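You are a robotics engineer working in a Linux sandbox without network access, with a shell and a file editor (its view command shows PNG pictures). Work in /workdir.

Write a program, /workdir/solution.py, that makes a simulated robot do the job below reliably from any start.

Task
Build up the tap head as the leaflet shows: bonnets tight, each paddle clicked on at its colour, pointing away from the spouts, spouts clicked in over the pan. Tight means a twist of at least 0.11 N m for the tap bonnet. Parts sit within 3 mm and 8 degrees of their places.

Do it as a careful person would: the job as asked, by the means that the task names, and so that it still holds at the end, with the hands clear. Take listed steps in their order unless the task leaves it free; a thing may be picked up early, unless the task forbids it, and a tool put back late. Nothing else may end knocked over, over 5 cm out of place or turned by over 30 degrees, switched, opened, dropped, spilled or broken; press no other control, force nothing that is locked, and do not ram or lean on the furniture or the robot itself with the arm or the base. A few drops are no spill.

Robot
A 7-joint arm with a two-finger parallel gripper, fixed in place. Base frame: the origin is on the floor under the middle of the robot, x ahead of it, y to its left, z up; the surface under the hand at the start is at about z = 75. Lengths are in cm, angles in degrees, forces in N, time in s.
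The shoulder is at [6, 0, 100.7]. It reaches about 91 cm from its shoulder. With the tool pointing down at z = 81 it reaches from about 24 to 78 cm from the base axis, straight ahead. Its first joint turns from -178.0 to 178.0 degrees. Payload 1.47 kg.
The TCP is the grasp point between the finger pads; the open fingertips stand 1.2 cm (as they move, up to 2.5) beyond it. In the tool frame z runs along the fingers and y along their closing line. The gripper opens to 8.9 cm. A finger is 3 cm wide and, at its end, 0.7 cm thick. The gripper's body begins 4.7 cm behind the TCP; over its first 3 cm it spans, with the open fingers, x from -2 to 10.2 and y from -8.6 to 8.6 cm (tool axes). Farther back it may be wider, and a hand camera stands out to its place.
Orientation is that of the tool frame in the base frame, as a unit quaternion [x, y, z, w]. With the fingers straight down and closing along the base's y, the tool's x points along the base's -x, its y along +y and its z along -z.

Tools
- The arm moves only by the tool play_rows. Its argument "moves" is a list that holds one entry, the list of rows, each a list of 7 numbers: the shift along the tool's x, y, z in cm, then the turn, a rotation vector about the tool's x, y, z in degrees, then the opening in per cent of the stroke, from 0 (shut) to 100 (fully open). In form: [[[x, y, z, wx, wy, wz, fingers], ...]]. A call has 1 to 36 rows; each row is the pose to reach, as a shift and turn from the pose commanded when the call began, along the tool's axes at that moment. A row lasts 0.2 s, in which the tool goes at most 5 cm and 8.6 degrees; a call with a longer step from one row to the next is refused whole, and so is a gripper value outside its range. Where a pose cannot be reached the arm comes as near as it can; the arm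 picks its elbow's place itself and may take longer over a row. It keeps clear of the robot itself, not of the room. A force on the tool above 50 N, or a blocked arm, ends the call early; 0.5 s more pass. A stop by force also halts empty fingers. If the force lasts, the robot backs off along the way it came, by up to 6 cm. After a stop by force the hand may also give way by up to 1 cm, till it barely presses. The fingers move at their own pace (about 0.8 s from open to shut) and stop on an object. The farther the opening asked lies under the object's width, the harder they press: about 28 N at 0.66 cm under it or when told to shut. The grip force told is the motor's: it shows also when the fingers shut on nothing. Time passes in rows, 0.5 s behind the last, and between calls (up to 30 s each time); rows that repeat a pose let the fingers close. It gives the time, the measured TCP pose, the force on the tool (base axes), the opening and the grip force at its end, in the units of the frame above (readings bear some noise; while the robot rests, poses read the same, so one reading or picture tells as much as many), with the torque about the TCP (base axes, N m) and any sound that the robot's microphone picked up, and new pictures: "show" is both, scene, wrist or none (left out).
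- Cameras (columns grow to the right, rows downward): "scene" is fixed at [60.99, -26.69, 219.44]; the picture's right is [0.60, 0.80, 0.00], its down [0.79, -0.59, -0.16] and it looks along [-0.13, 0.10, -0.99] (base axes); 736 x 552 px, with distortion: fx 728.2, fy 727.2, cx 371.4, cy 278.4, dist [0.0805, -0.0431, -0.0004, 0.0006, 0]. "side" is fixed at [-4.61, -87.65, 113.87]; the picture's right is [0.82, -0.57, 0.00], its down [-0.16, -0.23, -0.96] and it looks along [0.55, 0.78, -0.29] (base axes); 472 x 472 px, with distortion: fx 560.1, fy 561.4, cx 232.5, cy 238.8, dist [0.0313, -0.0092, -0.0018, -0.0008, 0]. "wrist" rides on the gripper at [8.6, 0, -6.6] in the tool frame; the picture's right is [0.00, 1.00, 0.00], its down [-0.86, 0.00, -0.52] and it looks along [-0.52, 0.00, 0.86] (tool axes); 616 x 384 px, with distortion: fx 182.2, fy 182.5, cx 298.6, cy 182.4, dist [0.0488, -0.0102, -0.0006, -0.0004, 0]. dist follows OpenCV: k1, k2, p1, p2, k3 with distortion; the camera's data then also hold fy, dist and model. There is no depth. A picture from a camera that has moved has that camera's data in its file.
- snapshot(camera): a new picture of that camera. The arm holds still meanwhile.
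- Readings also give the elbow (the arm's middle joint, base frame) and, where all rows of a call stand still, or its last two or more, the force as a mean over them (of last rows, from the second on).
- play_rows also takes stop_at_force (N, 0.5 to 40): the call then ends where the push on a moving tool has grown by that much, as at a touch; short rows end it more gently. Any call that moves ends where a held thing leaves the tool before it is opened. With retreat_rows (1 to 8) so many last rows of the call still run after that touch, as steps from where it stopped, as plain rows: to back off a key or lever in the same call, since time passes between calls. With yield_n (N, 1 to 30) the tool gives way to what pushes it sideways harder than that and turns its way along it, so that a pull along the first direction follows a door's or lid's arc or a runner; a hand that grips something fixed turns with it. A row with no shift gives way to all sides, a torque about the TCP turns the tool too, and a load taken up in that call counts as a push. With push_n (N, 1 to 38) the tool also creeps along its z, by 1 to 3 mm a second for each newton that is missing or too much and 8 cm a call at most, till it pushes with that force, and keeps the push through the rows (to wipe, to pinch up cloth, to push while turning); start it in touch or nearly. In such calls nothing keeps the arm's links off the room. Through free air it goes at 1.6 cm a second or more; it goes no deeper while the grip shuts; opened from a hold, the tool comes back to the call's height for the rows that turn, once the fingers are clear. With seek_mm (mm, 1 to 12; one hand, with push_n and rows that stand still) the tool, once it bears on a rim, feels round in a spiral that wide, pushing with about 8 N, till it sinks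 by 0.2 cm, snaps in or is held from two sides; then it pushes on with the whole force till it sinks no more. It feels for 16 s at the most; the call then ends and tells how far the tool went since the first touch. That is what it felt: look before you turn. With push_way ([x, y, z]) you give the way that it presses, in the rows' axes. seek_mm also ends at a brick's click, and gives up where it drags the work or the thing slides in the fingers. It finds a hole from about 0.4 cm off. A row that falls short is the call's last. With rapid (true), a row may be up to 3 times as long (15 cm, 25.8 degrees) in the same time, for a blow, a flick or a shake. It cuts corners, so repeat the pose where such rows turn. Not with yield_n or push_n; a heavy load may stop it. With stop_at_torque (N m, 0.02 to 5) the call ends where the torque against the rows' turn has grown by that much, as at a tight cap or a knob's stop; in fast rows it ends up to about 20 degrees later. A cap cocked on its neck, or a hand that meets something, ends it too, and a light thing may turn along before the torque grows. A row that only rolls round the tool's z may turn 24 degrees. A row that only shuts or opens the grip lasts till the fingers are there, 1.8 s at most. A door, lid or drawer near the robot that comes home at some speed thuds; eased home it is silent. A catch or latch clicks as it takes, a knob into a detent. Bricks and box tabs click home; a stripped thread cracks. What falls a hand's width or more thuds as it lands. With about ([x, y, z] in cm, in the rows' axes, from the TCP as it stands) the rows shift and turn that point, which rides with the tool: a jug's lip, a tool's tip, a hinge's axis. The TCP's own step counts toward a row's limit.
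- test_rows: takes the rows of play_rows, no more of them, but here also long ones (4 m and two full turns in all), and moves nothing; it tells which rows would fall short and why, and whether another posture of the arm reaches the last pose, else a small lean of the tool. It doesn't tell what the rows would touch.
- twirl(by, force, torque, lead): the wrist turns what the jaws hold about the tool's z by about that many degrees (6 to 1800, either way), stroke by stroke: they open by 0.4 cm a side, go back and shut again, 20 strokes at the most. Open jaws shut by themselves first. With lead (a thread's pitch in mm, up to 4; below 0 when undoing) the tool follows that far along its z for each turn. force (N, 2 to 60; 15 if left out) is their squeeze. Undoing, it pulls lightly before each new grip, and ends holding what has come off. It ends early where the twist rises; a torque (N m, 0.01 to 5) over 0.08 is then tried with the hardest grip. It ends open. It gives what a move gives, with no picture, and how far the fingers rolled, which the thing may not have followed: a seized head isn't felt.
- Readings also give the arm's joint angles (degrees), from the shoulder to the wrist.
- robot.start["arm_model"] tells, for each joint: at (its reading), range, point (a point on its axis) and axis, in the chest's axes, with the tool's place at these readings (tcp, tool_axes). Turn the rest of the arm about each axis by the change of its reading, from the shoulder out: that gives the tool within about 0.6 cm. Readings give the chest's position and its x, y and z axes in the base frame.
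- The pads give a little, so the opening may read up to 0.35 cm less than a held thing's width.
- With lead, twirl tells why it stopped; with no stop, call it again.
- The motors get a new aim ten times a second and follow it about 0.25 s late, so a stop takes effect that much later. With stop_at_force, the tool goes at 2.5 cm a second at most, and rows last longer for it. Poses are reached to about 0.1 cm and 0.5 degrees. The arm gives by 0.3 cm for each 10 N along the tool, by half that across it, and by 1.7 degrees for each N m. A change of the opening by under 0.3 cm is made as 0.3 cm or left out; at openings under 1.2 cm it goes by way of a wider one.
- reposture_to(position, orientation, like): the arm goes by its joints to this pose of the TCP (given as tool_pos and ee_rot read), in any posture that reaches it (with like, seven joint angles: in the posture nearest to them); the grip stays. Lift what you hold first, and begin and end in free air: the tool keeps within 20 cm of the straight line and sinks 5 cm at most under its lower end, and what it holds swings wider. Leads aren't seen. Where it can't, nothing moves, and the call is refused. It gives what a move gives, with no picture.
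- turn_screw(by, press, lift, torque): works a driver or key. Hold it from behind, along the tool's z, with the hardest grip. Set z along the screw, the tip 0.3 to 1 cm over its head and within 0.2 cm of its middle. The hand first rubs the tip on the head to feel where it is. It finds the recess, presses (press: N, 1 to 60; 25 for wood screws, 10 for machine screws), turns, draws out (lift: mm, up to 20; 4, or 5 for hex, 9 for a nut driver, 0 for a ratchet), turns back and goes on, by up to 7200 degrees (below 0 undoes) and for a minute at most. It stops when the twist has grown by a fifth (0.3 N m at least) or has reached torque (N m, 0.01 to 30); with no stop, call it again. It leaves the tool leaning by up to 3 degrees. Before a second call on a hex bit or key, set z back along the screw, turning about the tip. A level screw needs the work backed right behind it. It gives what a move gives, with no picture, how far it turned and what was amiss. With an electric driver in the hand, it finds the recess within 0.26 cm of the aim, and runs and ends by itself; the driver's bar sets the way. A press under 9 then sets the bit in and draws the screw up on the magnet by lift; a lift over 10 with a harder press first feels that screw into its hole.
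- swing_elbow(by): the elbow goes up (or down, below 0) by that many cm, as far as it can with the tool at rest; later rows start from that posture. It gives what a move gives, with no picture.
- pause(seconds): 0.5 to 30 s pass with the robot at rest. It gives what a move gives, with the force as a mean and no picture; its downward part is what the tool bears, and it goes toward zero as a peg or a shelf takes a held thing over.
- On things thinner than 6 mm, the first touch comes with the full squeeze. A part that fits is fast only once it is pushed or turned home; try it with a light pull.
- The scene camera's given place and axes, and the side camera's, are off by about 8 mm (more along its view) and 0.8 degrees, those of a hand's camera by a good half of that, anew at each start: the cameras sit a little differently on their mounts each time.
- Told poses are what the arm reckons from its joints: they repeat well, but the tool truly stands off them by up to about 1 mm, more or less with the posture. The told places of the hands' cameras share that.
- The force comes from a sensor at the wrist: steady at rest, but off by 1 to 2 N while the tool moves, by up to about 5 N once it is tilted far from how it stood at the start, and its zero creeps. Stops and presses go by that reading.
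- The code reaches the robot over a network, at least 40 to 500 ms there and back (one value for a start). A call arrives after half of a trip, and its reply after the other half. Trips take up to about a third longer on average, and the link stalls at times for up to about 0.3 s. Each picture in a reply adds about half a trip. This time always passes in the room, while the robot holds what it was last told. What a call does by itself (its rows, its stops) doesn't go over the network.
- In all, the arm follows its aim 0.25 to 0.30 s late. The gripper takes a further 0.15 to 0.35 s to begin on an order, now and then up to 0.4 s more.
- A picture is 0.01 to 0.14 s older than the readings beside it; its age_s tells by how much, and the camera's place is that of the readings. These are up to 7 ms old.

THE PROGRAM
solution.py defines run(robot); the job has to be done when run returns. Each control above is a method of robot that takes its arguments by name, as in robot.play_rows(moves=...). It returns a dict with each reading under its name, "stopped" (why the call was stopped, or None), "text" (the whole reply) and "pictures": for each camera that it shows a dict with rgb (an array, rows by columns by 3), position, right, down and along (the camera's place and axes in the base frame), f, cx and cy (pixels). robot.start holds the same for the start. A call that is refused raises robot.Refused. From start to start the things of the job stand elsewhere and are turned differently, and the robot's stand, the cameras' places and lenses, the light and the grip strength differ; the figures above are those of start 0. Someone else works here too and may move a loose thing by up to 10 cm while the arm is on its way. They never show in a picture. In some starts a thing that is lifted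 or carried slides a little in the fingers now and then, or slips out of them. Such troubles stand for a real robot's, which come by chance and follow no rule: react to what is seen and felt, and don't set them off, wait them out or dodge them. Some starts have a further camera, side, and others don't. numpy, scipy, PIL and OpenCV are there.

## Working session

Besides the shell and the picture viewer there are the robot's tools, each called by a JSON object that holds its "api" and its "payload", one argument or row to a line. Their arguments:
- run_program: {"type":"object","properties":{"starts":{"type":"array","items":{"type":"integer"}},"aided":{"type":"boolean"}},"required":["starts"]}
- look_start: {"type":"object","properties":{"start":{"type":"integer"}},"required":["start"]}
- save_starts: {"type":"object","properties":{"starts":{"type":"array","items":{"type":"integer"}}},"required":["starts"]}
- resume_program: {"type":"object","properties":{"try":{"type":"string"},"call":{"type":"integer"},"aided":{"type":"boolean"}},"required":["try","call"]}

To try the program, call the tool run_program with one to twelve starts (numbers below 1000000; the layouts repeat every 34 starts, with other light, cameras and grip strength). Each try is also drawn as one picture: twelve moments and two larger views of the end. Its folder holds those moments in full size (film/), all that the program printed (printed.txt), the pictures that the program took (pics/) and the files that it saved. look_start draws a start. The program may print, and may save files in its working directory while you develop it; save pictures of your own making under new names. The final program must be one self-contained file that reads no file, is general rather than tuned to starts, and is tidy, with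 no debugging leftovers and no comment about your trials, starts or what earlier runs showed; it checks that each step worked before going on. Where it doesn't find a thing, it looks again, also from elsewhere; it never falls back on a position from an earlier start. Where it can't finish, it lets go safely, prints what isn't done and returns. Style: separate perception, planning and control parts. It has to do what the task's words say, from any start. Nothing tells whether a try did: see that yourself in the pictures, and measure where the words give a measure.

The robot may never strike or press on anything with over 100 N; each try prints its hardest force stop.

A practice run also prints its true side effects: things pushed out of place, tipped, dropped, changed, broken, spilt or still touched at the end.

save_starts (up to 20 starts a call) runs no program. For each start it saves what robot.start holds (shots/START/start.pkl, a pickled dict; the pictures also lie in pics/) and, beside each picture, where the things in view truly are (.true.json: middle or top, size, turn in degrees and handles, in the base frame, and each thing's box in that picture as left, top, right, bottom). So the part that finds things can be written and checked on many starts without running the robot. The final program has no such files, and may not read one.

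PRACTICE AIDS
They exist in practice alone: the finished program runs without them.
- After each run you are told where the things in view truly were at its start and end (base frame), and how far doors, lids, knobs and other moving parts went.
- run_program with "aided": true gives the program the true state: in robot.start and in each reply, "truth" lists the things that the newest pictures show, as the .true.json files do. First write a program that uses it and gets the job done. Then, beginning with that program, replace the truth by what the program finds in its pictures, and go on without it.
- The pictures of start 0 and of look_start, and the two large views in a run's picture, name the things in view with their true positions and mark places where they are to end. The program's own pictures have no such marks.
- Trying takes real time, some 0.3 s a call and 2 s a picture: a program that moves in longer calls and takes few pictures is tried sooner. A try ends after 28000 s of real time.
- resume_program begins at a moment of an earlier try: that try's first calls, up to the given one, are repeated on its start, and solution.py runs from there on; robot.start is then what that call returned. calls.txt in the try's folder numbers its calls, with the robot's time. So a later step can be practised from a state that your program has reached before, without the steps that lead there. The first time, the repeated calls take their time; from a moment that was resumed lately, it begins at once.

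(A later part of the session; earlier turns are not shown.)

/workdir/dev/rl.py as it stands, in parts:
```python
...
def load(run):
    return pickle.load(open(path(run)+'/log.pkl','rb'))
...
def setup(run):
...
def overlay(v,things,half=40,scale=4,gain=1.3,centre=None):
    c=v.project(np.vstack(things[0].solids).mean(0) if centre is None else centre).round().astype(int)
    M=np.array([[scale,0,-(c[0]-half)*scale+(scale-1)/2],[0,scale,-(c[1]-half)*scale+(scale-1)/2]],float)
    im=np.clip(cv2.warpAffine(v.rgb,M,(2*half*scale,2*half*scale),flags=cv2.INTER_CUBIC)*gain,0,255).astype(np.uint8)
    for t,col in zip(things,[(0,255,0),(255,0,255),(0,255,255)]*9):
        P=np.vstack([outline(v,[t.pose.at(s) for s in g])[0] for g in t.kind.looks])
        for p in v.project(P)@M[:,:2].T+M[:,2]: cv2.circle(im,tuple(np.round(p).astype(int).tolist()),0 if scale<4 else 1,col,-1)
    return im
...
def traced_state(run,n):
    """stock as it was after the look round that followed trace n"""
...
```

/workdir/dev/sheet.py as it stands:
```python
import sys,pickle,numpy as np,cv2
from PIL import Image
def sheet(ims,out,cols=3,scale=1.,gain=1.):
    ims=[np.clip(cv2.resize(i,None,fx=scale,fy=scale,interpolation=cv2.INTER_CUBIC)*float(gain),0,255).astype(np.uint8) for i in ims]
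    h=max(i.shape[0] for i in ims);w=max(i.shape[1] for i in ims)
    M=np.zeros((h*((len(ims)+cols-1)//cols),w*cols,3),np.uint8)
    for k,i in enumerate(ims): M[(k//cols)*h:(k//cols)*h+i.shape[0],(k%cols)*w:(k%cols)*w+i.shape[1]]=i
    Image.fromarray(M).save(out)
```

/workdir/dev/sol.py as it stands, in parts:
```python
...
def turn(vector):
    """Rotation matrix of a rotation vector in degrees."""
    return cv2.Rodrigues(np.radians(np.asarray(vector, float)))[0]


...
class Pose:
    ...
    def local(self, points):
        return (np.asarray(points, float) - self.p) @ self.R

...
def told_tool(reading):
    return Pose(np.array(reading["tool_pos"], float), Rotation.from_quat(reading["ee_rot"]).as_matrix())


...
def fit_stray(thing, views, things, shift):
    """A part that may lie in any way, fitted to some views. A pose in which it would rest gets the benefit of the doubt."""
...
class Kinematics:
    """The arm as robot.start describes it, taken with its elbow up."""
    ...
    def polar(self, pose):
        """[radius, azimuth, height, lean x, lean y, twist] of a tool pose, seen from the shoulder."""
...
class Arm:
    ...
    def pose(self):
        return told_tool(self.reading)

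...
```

View /workdir/v/a.png

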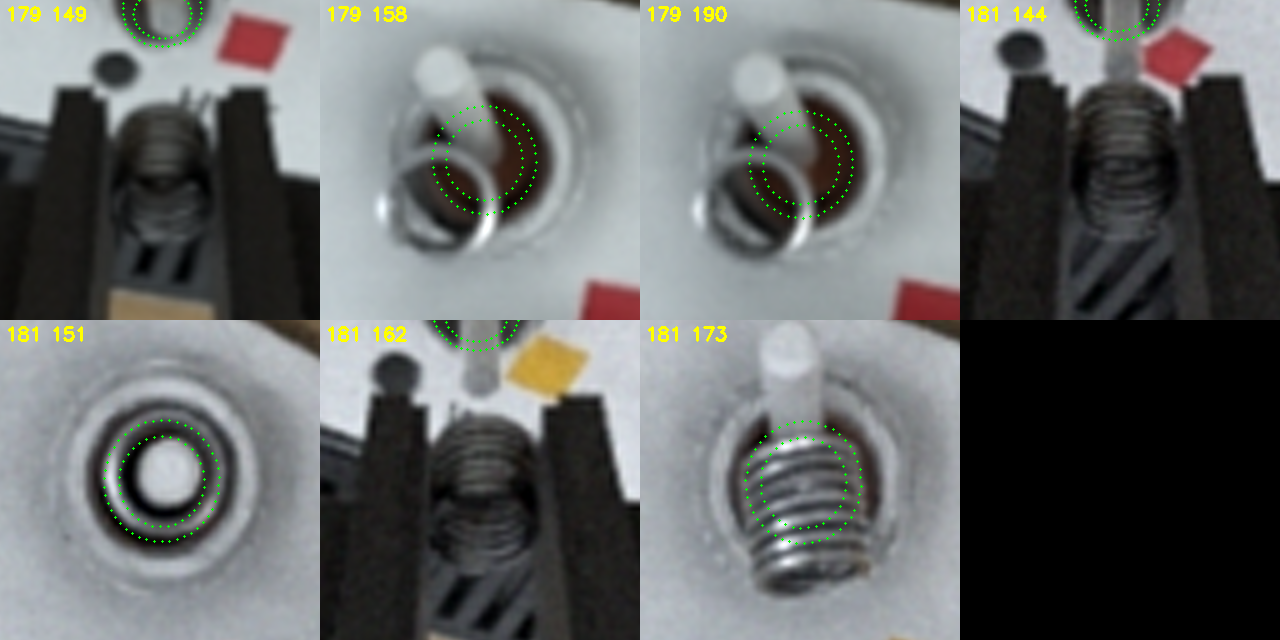

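```bash
cd /workdir && seg(){ awk -F'[][]' -v a=$2 -v b=$3 '$2>=a && $2<=b' runs/$1/out.txt | cut -c1-150; echo; }; seg 027_start181 382 445; cat > /tmp/a.py <<'EOF'
from rl import *
log=load('027_start181'); last=None
for i,(n,kw,r,w) in enumerate(log):
    if 350<i<445:
        T=[(t['name'][4:],t['centre'],t['tilt'],t['yaw']) for t in r.get('truth') or [] if ('bonnet' in t['name'] or 'spring' in t['name']) and abs(t['centre'][1]-16)<5]
        if T and T!=last: print(i,T); last=T
        if n=='twirl' and i<415: print(i,kw,r['text'][:420].replace('\n',' | '))
EOF
dev/py /tmp/a.py
```

```text
[410]   rolled 200 None [0.02 0.07 0.02]
[411]   twirled 1180 None [-0.08  0.04 -0.03]
[412]   twirled 1400 None [-0.13  0.03  0.  ]
[412] While tightening the bonnet of the yellow valve: the bonnet did not get tight
[441]   rolled 200 None [ 0.05  0.05 -0.05]
[442]   twirled 1180 None [-0.03  0.01 -0.01]
[443]   twirled 1400 None [ 0.02 -0.01  0.  ]
[443] While tightening the bonnet of the yellow valve: the bonnet did not get tight

351 [('spring', [55.1, 15.9, 82.5], 68, -160.0)]
354 [('spring', [55.1, 15.9, 82.5], 68, -160.0), ('bonnet', [55.7, 15.9, 86.2], 0, 160.0)]
356 [('spring', [55.1, 15.8, 82.6], 72, -157.0), ('bonnet', [55.7, 16.0, 84.1], 0, 160.0)]
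357 [('spring', [55.3, 15.5, 82.6], 76, -112.0), ('bonnet', [55.4, 16.0, 83.9], 11, 162.0)]
358 [('spring', [55.3, 15.5, 82.6], 76, -114.0), ('bonnet', [55.4, 16.0, 83.9], 12, 162.0)]
359 [('spring', [55.1, 15.6, 82.7], 75, -107.0), ('bonnet', [55.3, 16.1, 83.8], 15, 164.0)]
360 [('spring', [55.0, 15.5, 82.6], 78, -130.0), ('bonnet', [55.2, 16.0, 86.1], 15, 163.0)]
361 [('spring', [55.0, 15.5, 82.6], 78, -130.0), ('bonnet', [55.0, 15.7, 86.0], 16, 163.0)]
362 [('spring', [55.0, 15.5, 82.6], 77, -130.0), ('bonnet', [55.0, 15.8, 85.4], 16, 163.0)]
363 [('spring', [53.1, 11.9, 79.7], 90, 141.0), ('bonnet', [55.4, 15.6, 83.9], 15, 163.0)]
365 [('spring', [53.1, 11.9, 79.7], 90, 141.0), ('bonnet', [55.0, 15.9, 83.2], 14, 164.0)]
367 [('spring', [53.1, 11.9, 79.7], 90, 141.0), ('bonnet', [54.9, 15.3, 83.1], 10, 168.0)]
368 [('spring', [53.1, 11.9, 79.7], 90, 141.0), ('bonnet', [55.3, 15.8, 82.4], 20, 169.0)]
377 [('spring', [53.1, 11.9, 79.7], 90, 141.0), ('bonnet', [55.5, 15.9, 82.0], 5, 174.0)]
378 [('spring', [53.1, 11.9, 79.7], 90, 141.0), ('bonnet', [55.5, 16.0, 82.0], 5, 174.0)]
379 [('spring', [53.1, 11.9, 79.7], 90, 141.0), ('bonnet', [55.6, 16.1, 81.9], 1, -26.0)]
380 [('spring', [53.1, 11.9, 79.7], 90, 141.0), ('bonnet', [55.5, 16.0, 81.9], 0, 68.0)]
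380 {'by': 1200.3076920083174, 'force': 20, 'torque': 0.2, 'lead': 2.0} clock: 919.1 | tool_pos: [55.44, 15.99, 84.46] | ee_rot: [-0.068, 0.998, -0.002, 0.006] | ft_force: [0.1, 0.6, 0.1] | mean force: [0.08, 0.28, 0.12] | moment: [-0.08, 0.03, 0.0] | opening: 4.75 | grip_force: 0.1 | joint angles: [58.6, 23.9, -43.6, 115.1, 21.4, 48.5, 175.4] | elbow: [17.1, 11.22, 125.99] | chest position: [-0.0, -0.01, 100.7] | chest axes: [[1.0, 0.0, 0.0], [0.0, 1.0, 0.0], [0.0, 0.0, 1.0]] | fingers rolled: 980.0 | strokes: 6
381 [('spring', [53.1, 11.9, 79.7], 90, 141.0), ('bonnet', [55.4, 16.0, 81.9], 0, -153.0)]
381 {'by': 220.30769200831742, 'force': 20, 'torque': 0.2, 'lead': 2.0} clock: 947.8 | tool_pos: [55.41, 16.03, 84.45] | ee_rot: [0.961, -0.276, 0.005, 0.001] | ft_force: [0.8, -0.1, 0.1] | mean force: [0.75, -0.08, 0.79] | moment: [0.02, 0.14, 0.0] | opening: 4.75 | grip_force: 0.0 | joint angles: [33.6, 18.6, -16.4, 115.4, 6.5, 46.5, 45.5] | elbow: [18.58, 6.58, 126.91] | chest position: [-0.0, -0.01, 100.7] | chest axes: [[1.0, 0.0, 0.0], [0.0, 1.0, 0.0], [0.0, 0.0, 1.0]] | fingers rolled: 220.0 | strokes: 3
408 [('spring', [53.1, 11.9, 79.7], 90, 141.0), ('bonnet', [55.5, 16.0, 81.9], 0, -153.0)]
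409 [('spring', [53.1, 11.9, 79.7], 90, 141.0), ('bonnet', [55.6, 16.0, 81.9], 0, -153.0)]
410 [('spring', [53.1, 11.9, 79.7], 90, 141.0), ('bonnet', [55.5, 16.1, 81.9], 0, 6.0)]
411 [('spring', [53.1, 11.9, 79.7], 90, 141.0), ('bonnet', [55.5, 16.0, 81.9], 0, 102.0)]
411 {'by': 1199.9123484516435, 'force': 20, 'torque': 0.2, 'lead': 2.0} clock: 1059.9 | tool_pos: [55.41, 16.05, 84.39] | ee_rot: [-0.063, 0.998, 0.001, 0.005] | ft_force: [0.5, -0.2, -0.2] | mean force: [0.46, -0.17, -0.16] | moment: [0.03, 0.09, -0.01] | opening: 4.75 | grip_force: 0.1 | joint angles: [58.6, 24.1, -43.8, 115.0, 22.0, 48.7, 175.4] | elbow: [17.12, 11.29, 125.9] | chest position: [-0.0, -0.01, 100.7] | chest axes: [[1.0, 0.0, 0.0], [0.0, 1.0, 0.0], [0.0, 0.0, 1.0]] | fingers rolled: 980.0 | strok
412 [('spring', [53.1, 11.9, 79.7], 90, 141.0), ('bonnet', [55.4, 16.0, 81.9], 0, -120.0)]
412 {'by': 219.91234845164354, 'force': 20, 'torque': 0.2, 'lead': 2.0} clock: 1088.3 | tool_pos: [55.36, 16.04, 84.42] | ee_rot: [0.959, -0.283, 0.003, -0.006] | ft_force: [0.7, -0.1, 0.1] | mean force: [0.69, -0.09, 0.49] | moment: [0.02, 0.13, -0.01] | opening: 4.75 | grip_force: 0.1 | joint angles: [33.5, 18.4, -16.5, 115.8, 7.7, 46.2, 45.4] | elbow: [18.48, 6.5, 126.89] | chest position: [-0.0, -0.01, 100.7] | chest axes: [[1.0, 0.0, 0.0], [0.0, 1.0, 0.0], [0.0, 0.0, 1.0]] | fingers rolled: 220.0 | strokes: 
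440 [('spring', [53.1, 11.9, 79.7], 90, 141.0), ('bonnet', [55.5, 16.1, 81.9], 0, -120.0)]
441 [('spring', [53.1, 11.9, 79.7], 90, 141.0), ('bonnet', [55.5, 16.0, 81.9], 0, 40.0)]
442 [('spring', [53.1, 11.9, 79.7], 90, 141.0), ('bonnet', [55.5, 16.0, 81.9], 0, 148.0)]
443 [('spring', [53.1, 11.9, 79.7], 90, 141.0), ('bonnet', [55.5, 16.0, 81.9], 0, -71.0)]
```

```bash
cd /workdir && cat > /tmp/a.py <<'EOF'
from rl import *
def show(run,a,b):
    log=load(run); kin=Kinematics(log[0][2]); print('==',run)
    for i in range(a,b+1):
        n,kw,r,w=log[i]
        if 'tool_pos' in r: print(i,n[:9],'>'.join(w.split('>')[-5:-2]),len(kw['moves'][0]) if 'moves' in kw else '',kin.polar(told_tool(r)).round().astype(int),np.round(r['joint angles']).astype(int),r['opening'],str(r['stopped'])[:60] if r['stopped'] else '',[l[:150] for l in r['text'].splitlines() if 'short' in l or 'near as' in l])
show('027_start184',38,44); show('027_start184',60,64); show('027_start182',113,117); show('027_start182',306,316); show('027_start178',642,648)
log=load('027_start185'); print([(i,e[3].split('>')[-6:],e[2]['stopped'],e[2]['tool_pos']) for i,e in enumerate(log) if '50 N' in str(e[2].get('stopped')) or 'force' in str(e[2].get('stopped')) and 'stop_at_force' not in e[1]])
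EOF
dev/py /tmp/a.py | cut -c1-330
```

```text
== 027_start184
38 swing_elb survey>fly>follow  [ 26  31  94   0 -10 180] [ -61 -111   44  157   65  123  -65] 8.87  []
39 play_rows survey>fly>follow 6 [ 40  53  94   0 -10 180] [ -60 -113   49  135   90  129  -57] 8.87  []
41 swing_elb look_down>travel>follow  [ 40  53  94   0 -10 180] [ -60 -113   49  135   90  129  -57] 8.87  []
42 play_rows look_down>travel>follow 14 [ 38  45  91  -4 -10 167] [ -59 -116   56  142   88  122  -42] 8.87  ["out of reach, approached as far as the arm can: row 4 (row 4: the arm would meet the robot's body; short by 2.6 cm and 9.0 degrees)"]
43 play_rows free_the_hand>let_go>set_grip 3 [ 38  45  91  -4 -10 167] [ -59 -116   56  142   88  122  -42] 8.87  []
44 play_rows rise>move>follow 3 [ 38  45  94  -4 -10 167] [ -60 -110   52  139   83  121  -44] 8.87  []
== 027_start184
60 play_rows survey>fly>follow 6 [ 38 -57  94   0 -10 180] [-77 -25  20 147  12  46  -9] 8.87  []
62 play_rows survey>fly>follow 6 [ 23 -35  94   0 -10 180] [-73 -75  31 167  35  77 -32] 8.87  []
64 play_rows survey>fly>follow 7 [ 19  -6  94   0 -10 180] [-63 -97  35 168  44 100 -48] 8.87  ["out of reach, approached as far as the arm can: row 5 (row 5: the arm would meet the robot's body; short by 2.8 cm and 8.0 degrees)"]
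== 027_start182
113 swing_elb survey>fly>follow  [ 29  34  94   0 -10 180] [ 175   55 -145  160   34   64  -29] 8.84  []
114 play_rows survey>fly>follow 8 [ 22  -4  94   0 -10 180] [ 159   68 -165  169   16   69  -15] 8.84  []
116 swing_elb survey>fly>follow  [ 22  -4  94   0 -10 180] [ 165   67 -170  169   11   68  -10] 8.84  []
117 play_rows survey>fly>follow 6 [ 24 -11  94   0 -10 180] [ 160   61 -173  168    8   63   -7] 8.84  ["out of reach, approached as far as the arm can: row 2 (row 2: the arm would meet the robot's body; short by 3.4 cm and 7.0 degrees)"]
== 027_start182
306 play_rows take>travel>set_grip 3 [ 64  24  81  -2  -5 152] [25 39  0 89 -3 47 31] 3.04  []
307 play_rows take>travel>follow 5 [ 71  22  83   0   0 178] [20 63  5 43 -4 75  4] 3.04  []
309 play_rows feel><genexpr> 17 [ 71  22  79   0   0 177] [20 64  5 47 -5 69  4] 3.12 stopped in row 16: the force on the tool changed by as much  []
310 play_rows free_the_hand>let_go>set_grip 3 [ 71  22  79   0   0 177] [20 64  5 47 -5 69  4] 3.87  []
311 play_rows rise>move>follow 8 [ 71  22  91   0   0 177] [21 64  4 27 -4 88  4] 3.87  []
312 play_rows survey>fly>follow 10 [ 71  22  91   0   0 177] [22 67  4 22 -4 91  4] 8.84  ['out of reach, approached as far as the arm can: row 1 (row 1: the arm is stretched; short by 0.7 cm and 0.0 degrees)']
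313 play_rows free_the_hand>let_go>set_grip 3 [ 71  22  91   0   0 177] [22 67  4 22 -4 91  4] 8.84  []
314 play_rows rise>move>follow 3 [ 71  22  92   0   0 177] [22 61  0 31  0 87  3] 8.84  ['out of reach, approached as far as the arm can: row 1 (row 1: the arm is stretched; short by 0.8 cm and 0.0 degrees)']
315 play_rows free_the_hand>let_go>set_grip 3 [ 71  22  92   0  -1 177] [22 62  0 30  0 88  3] 8.84  []
316 play_rows rise>move>follow 3 [ 70  22  93   0   0 177] [22 64  0 23  0 92  3] 8.84  ['out of reach, approached as far as the arm can: row 1 (row 1: the arm is stretched; short by 0.4 cm and 0.0 degrees)']
== 027_start178
643 play_rows feel><genexpr> 23 [58 37 87 -6 23 16] [ 51  50 -21  59   9  95 160] 2.16 stopped in row 11: the force on the tool changed by as much  []
644 play_rows seat_paddle>insert>press 4 [58 37 86 -7 24 14] [ 51  52 -21  58   9  95 162] 2.16 stopped in row 4: it sank and bears again, or is held from t []
645 play_rows fit>let_go>set_grip 3 [58 37 86 -7 24 14] [ 51  52 -21  59   9  95 162] 3.08  []
646 play_rows rise>move>follow 4 [58 37 90 -7 24 14] [ 50  51 -21  54   8 101 162] 3.08  []
647 play_rows free_the_hand>let_go>set_grip 3 [58 37 90 -7 24 14] [ 50  51 -21  54   8 101 162] 3.87  []
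648 play_rows rise>move>follow 3 [58 37 93 -7 24 14] [ 49  51 -21  48   8 106 162] 3.87  []
[(435, ['persist', 'trace', 'travel', 'follow', 'play', 'call'], 'stopped in row 20: the force on the tool passed its limit at 50 N (the readings are from after the stop); the commanded pose is now the measured one', [57.39, 10.52, 85.48])]
```

```bash
cd /workdir && seg(){ awk -F'[][]' -v a=$2 -v b=$3 '$2>=a && $2<=b' runs/$1/out.txt | cut -c1-130; echo; }; seg 027_start185 80 180; seg 027_start178 99 104;  seg 027_start178 178 215; seg 027_start184 340 443 | grep -v seen; cat > /tmp/a.py <<'EOF'
from rl import *
log,vs,rig,head=setup('027_start185'); kin=Kinematics(log[0][2])
for i in range(430,438):
    n,kw,r,w=log[i]
    if 'tool_pos' in r: print(i,'>'.join(w.split('>')[-5:-2]),len(kw['moves'][0]) if 'moves' in kw else '',head.pose.local(r['tool_pos']).round(1),kin.polar(told_tool(r)).round().astype(int),np.round(r['joint angles']).astype(int),r['opening'],r['ft_force'],r['moment'])
n,kw,r,w=log[435]; P=told_tool(log[434][2] if 'tool_pos' in log[434][2] else log[433][2])
for row in kw['moves'][0][::3]:
    q=P@Pose(np.array(row[:3]),turn(row[3:6])); print(head.pose.local(q.p).round(1),kin.polar(q).round()[3:],round(row[6]))
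EOF
dev/py /tmp/a.py
```

```text
[82]   fitted pan 0.77 [-0.05 -0.    0.  ] 0.0
[82] fitting the grille
[84]    ends 0.32 0.19
[84]   seen grille 0.19 [ 0.23 -0.08] [ 34.87 -12.19  74.99]
[84] While fitting the grille: the grille is not where it was
[109]   fitted grille 0.18 [-0.55 -0.    0.  ] 0.4
[111]    ends 0.51 0.73
[111]   seen grille 0.51 [-0.02 -0.11] [32.6  -6.05 74.99]
[114]    ends 0.52 0.68
[114]   seen grille 0.52 [0.01 0.01] [32.61 -6.03 74.99]
[116]   took grille 0 0.59 26.8 [ 27. -13.  79.   0.  -0. 213.]
[121]   down True -0.06
[127]   fitted grille 0.84 [0.32 0.   0.  ] 0.4
[127] While fitting the grille: the grille does not show at its place
[138]   traced grille [45.  1. 78.] -> (array([45.5,  0.9, 79.3]), 0, 0.24) true ([45.5, 1.0, 77.6], 0)
[162]   fitted grille 0.85 [0.32 0.05 0.  ] 0.4
[162] fitting the plunger of the red valve
[164]   seen plunger 0.37 [-0.09 -0.21] [61.85  4.28 74.99]
[167]   seen plunger 0.39 [0.   0.01] [61.85  4.29 74.99]
[169]   took plunger 0 0.56 26.0 [ 56.   4.  80.   0.  -0. 221.]
[174]   down True 0.03
[179] fitting the plunger of the yellow valve

[100]    ends 0.48 0.52
[100]   seen pan 0.48 [ 0.01 -0.03] [35.79 33.16 75.97]
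[103]    ends 0.36 0.18
[103]   seen pan 0.18 [ 0.01 -0.01] [35.8  33.16 75.97]
[103] While fitting the pan: the pan is not where it was

[180]   fitted pan 0.35 [0.23 0.6  0.  ] 0.4
[182]    ends 0.19 0.09
[182]   seen pan 0.09 [ 0.28 -0.  ] [19.69 87.27 75.02]
[182] While fitting the pan: the pan is not where it was
[207]   fitted pan 0.37 [0.18 0.64 0.  ] 0.0
[209]    ends 0.47 0.52
[209]   seen pan 0.47 [-0.01  0.02] [35.79 33.1  75.97]
[212]    ends 0.42 0.71
[212]   seen pan 0.42 [-0.04  0.14] [35.75 33.24 76.16]
[214]   took pan 0 5.61 27.8 [ 45.  48.  79.   0.  -0. 267.]
[215]    ends 0.43 0.67

[340]   traced plunger [46. 23. 80.] -> (array([46.2, 23.3, 75.9]), 98, 0.69) true ([46.1, 23.2, 75.6], 98)
[372]   took plunger 1 1.53 9.3 [ 48.  31.  78.  -0.   0. 194.]
[407]   took plunger 1 1.53 9.8 [ 48.  35.  78.  -0.  -0. 191.]
[441]   took plunger 1 0.54 24.6 [ 54.  26.  78.  -2. -10. 349.]
[443] While fitting the plunger of the blue valve: no free way for the arm

430 move_aside>take>set_grip 3 [ 9.8 11.3  2.8] [ 60  12  78   0   0 265] [  6  39   7  94  -6  48 -81] 2.2 [0.0, -0.1, 0.9] [-0.01, 0.02, -0.01]
431 take>move>follow 4 [ 9.8 11.3  4.9] [ 60  12  80   0   0 265] [  6  37   7  93  -6  50 -81] 2.2 [0.0, 0.0, 0.5] [-0.03, 0.02, -0.01]
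432 take>move>follow 2 [ 9.8 11.3  8.3] [ 60  12  83   0   0 265] [  6  34   8  92  -6  54 -81] 1.36 [-0.3, 0.0, 0.4] [-0.02, -0.01, -0.01]
433 free_the_hand>let_go>set_grip 3 [ 9.8 11.3  8.3] [ 60  12  83   0   0 265] [  6  34   8  92  -6  54 -81] 2.13 [0.0, -0.1, 0.7] [-0.01, 0.01, -0.01]
434 rise>move>follow 3 [ 9.7 11.3 11.3] [ 60  12  86   0   0 265] [  6  32   8  91  -5  58 -82] 2.13 [0.0, -0.1, 0.3] [-0.02, 0.01, -0.01]
435 trace>travel>follow 20 [ 2.   9.4 10.5] [ 52  12  85   0  -5 180] [ 13  15  -1 119   0  41  -1] 2.13 [-2.4, 0.1, 4.6] [-0.1, 0.12, -0.03]
436 trace>travel>follow 7 [-1.9 -0.2 17.3] [ 48   1  92   0 -25 180] [  7  -9  -6 144  -2  20   2] 2.13 [0.2, 0.2, 0.4] [-0.05, 0.07, -0.01]
437 trace>travel>set_grip 3 [-1.9 -0.2 17.3] [ 48   1  92   0 -25 180] [  7  -9  -6 144  -2  20   2] 8.89 [0.1, 0.3, 0.4] [-0.06, 0.06, -0.02]
[ 9.7 11.3 15.1] [ -0.   0. 265.] 24
[ 9.  11.1 17. ] [ -0.  -0. 258.] 24
[ 7.  10.6 17. ] [ -0.  -2. 236.] 24
[ 5.  10.1 17. ] [ -0.  -3. 214.] 24
[ 3.   9.7 17. ] [  0.  -5. 192.] 24
[ 1.8  9.4 17. ] [  0.  -5. 180.] 24
[1.9 9.4 7.1] [  0.  -5. 180.] 24
```

```bash
cd /workdir && seg(){ awk -F'[][]' -v a=$2 -v b=$3 '$2>=a && $2<=b' runs/$1/out.txt | cut -c1-130; echo; }; seg 027_start179 620 668; seg 027_start185 768 776; seg 027_start185 836 842; cat > /tmp/a.py <<'EOF'
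from rl import *
ims=[]
for run,n in (('027_start179',598),('027_start185',745),('027_start182',281)):
    st,kin,f,wit,vs,d=traced_state(run,n)
    hv=[v for v in vs if v.i>n and 'take' in v.where][0]; iv=[v for v in vs if v.i<hv.i][-1]
    f=fit_stray(f,[iv,hv]+wit,st.things,.3); print(f.pose.p.round(2),f.pose.R[2].round(2),f.support)
    ims+=[overlay(v,[f],75,3,1.2) for v in (wit[0],iv,hv)]
sheet(ims,'v/a.png',3)
EOF
dev/py /tmp/a.py
```

```text
[620]   fitted spout 0.16 [0. 0. 0.] 24.6
[622]   seen spout 0.4 [0.   0.02] [ 41.17 -40.23  76.84]
[625]   seen spout 0.46 [-0.14  0.02] [ 41.03 -40.22  76.91]
[627]   took spout 1 1.6 25.8 [ 57. -49.  78.   1.  -0. 190.]
[627] While fitting the spout of the blue valve: the spout was not gripped well
[638]   traced spout [ 43. -45.  77.] -> (array([ 42.9, -44.6,  76.5]), 108, 0.42) true ([42.0, -45.3, 76.5], 96)
[660]   fitted spout 0.14 [0. 0. 0.] 21.9
[662]   seen spout 0.39 [-0.06 -0.03] [ 41.09 -40.29  77.04]
[665]   seen spout 0.46 [-0.07  0.02] [ 41.02 -40.28  77.05]
[667]   took spout 1 1.56 26.0 [ 57. -49.  78.  -1.   0. 192.]
[667] While fitting the spout of the blue valve: the spout was not gripped well

[768]   fitted spout 0.11 [0. 0. 0.] 28.8
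[770]   seen spout 0.38 [-0.01  0.07] [ 42.64 -29.66  75.49]
[773]   seen spout 0.39 [0.04 0.02] [ 42.68 -29.64  75.49]
[775]   took spout 2 1.57 27.4 [ 49. -35.  78.   0.   0.  61.]
[775] While fitting the spout of the yellow valve: the spout was not gripped well

[836]   seen spout 0.37 [-0.1   0.04] [ 42.6  -29.51  75.49]
[839]   seen spout 0.4 [-0.04  0.01] [ 42.56 -29.5   75.49]
[841]   took spout 2 1.57 27.0 [ 49. -35.  78.  -0.   0. 241.]
[841] While fitting the spout of the blue valve: the spout was not gripped well

[ 41.15 -40.2   77.07] [-0.4   0.86 -0.32] 0.41923254132270815
[ 42.7  -29.65  75.49] [-0.12 -0.98  0.18] 0.383226215839386
[46.09  7.75 79.22] [ 0.    0.52 -0.85] 0.2717088729143143
```

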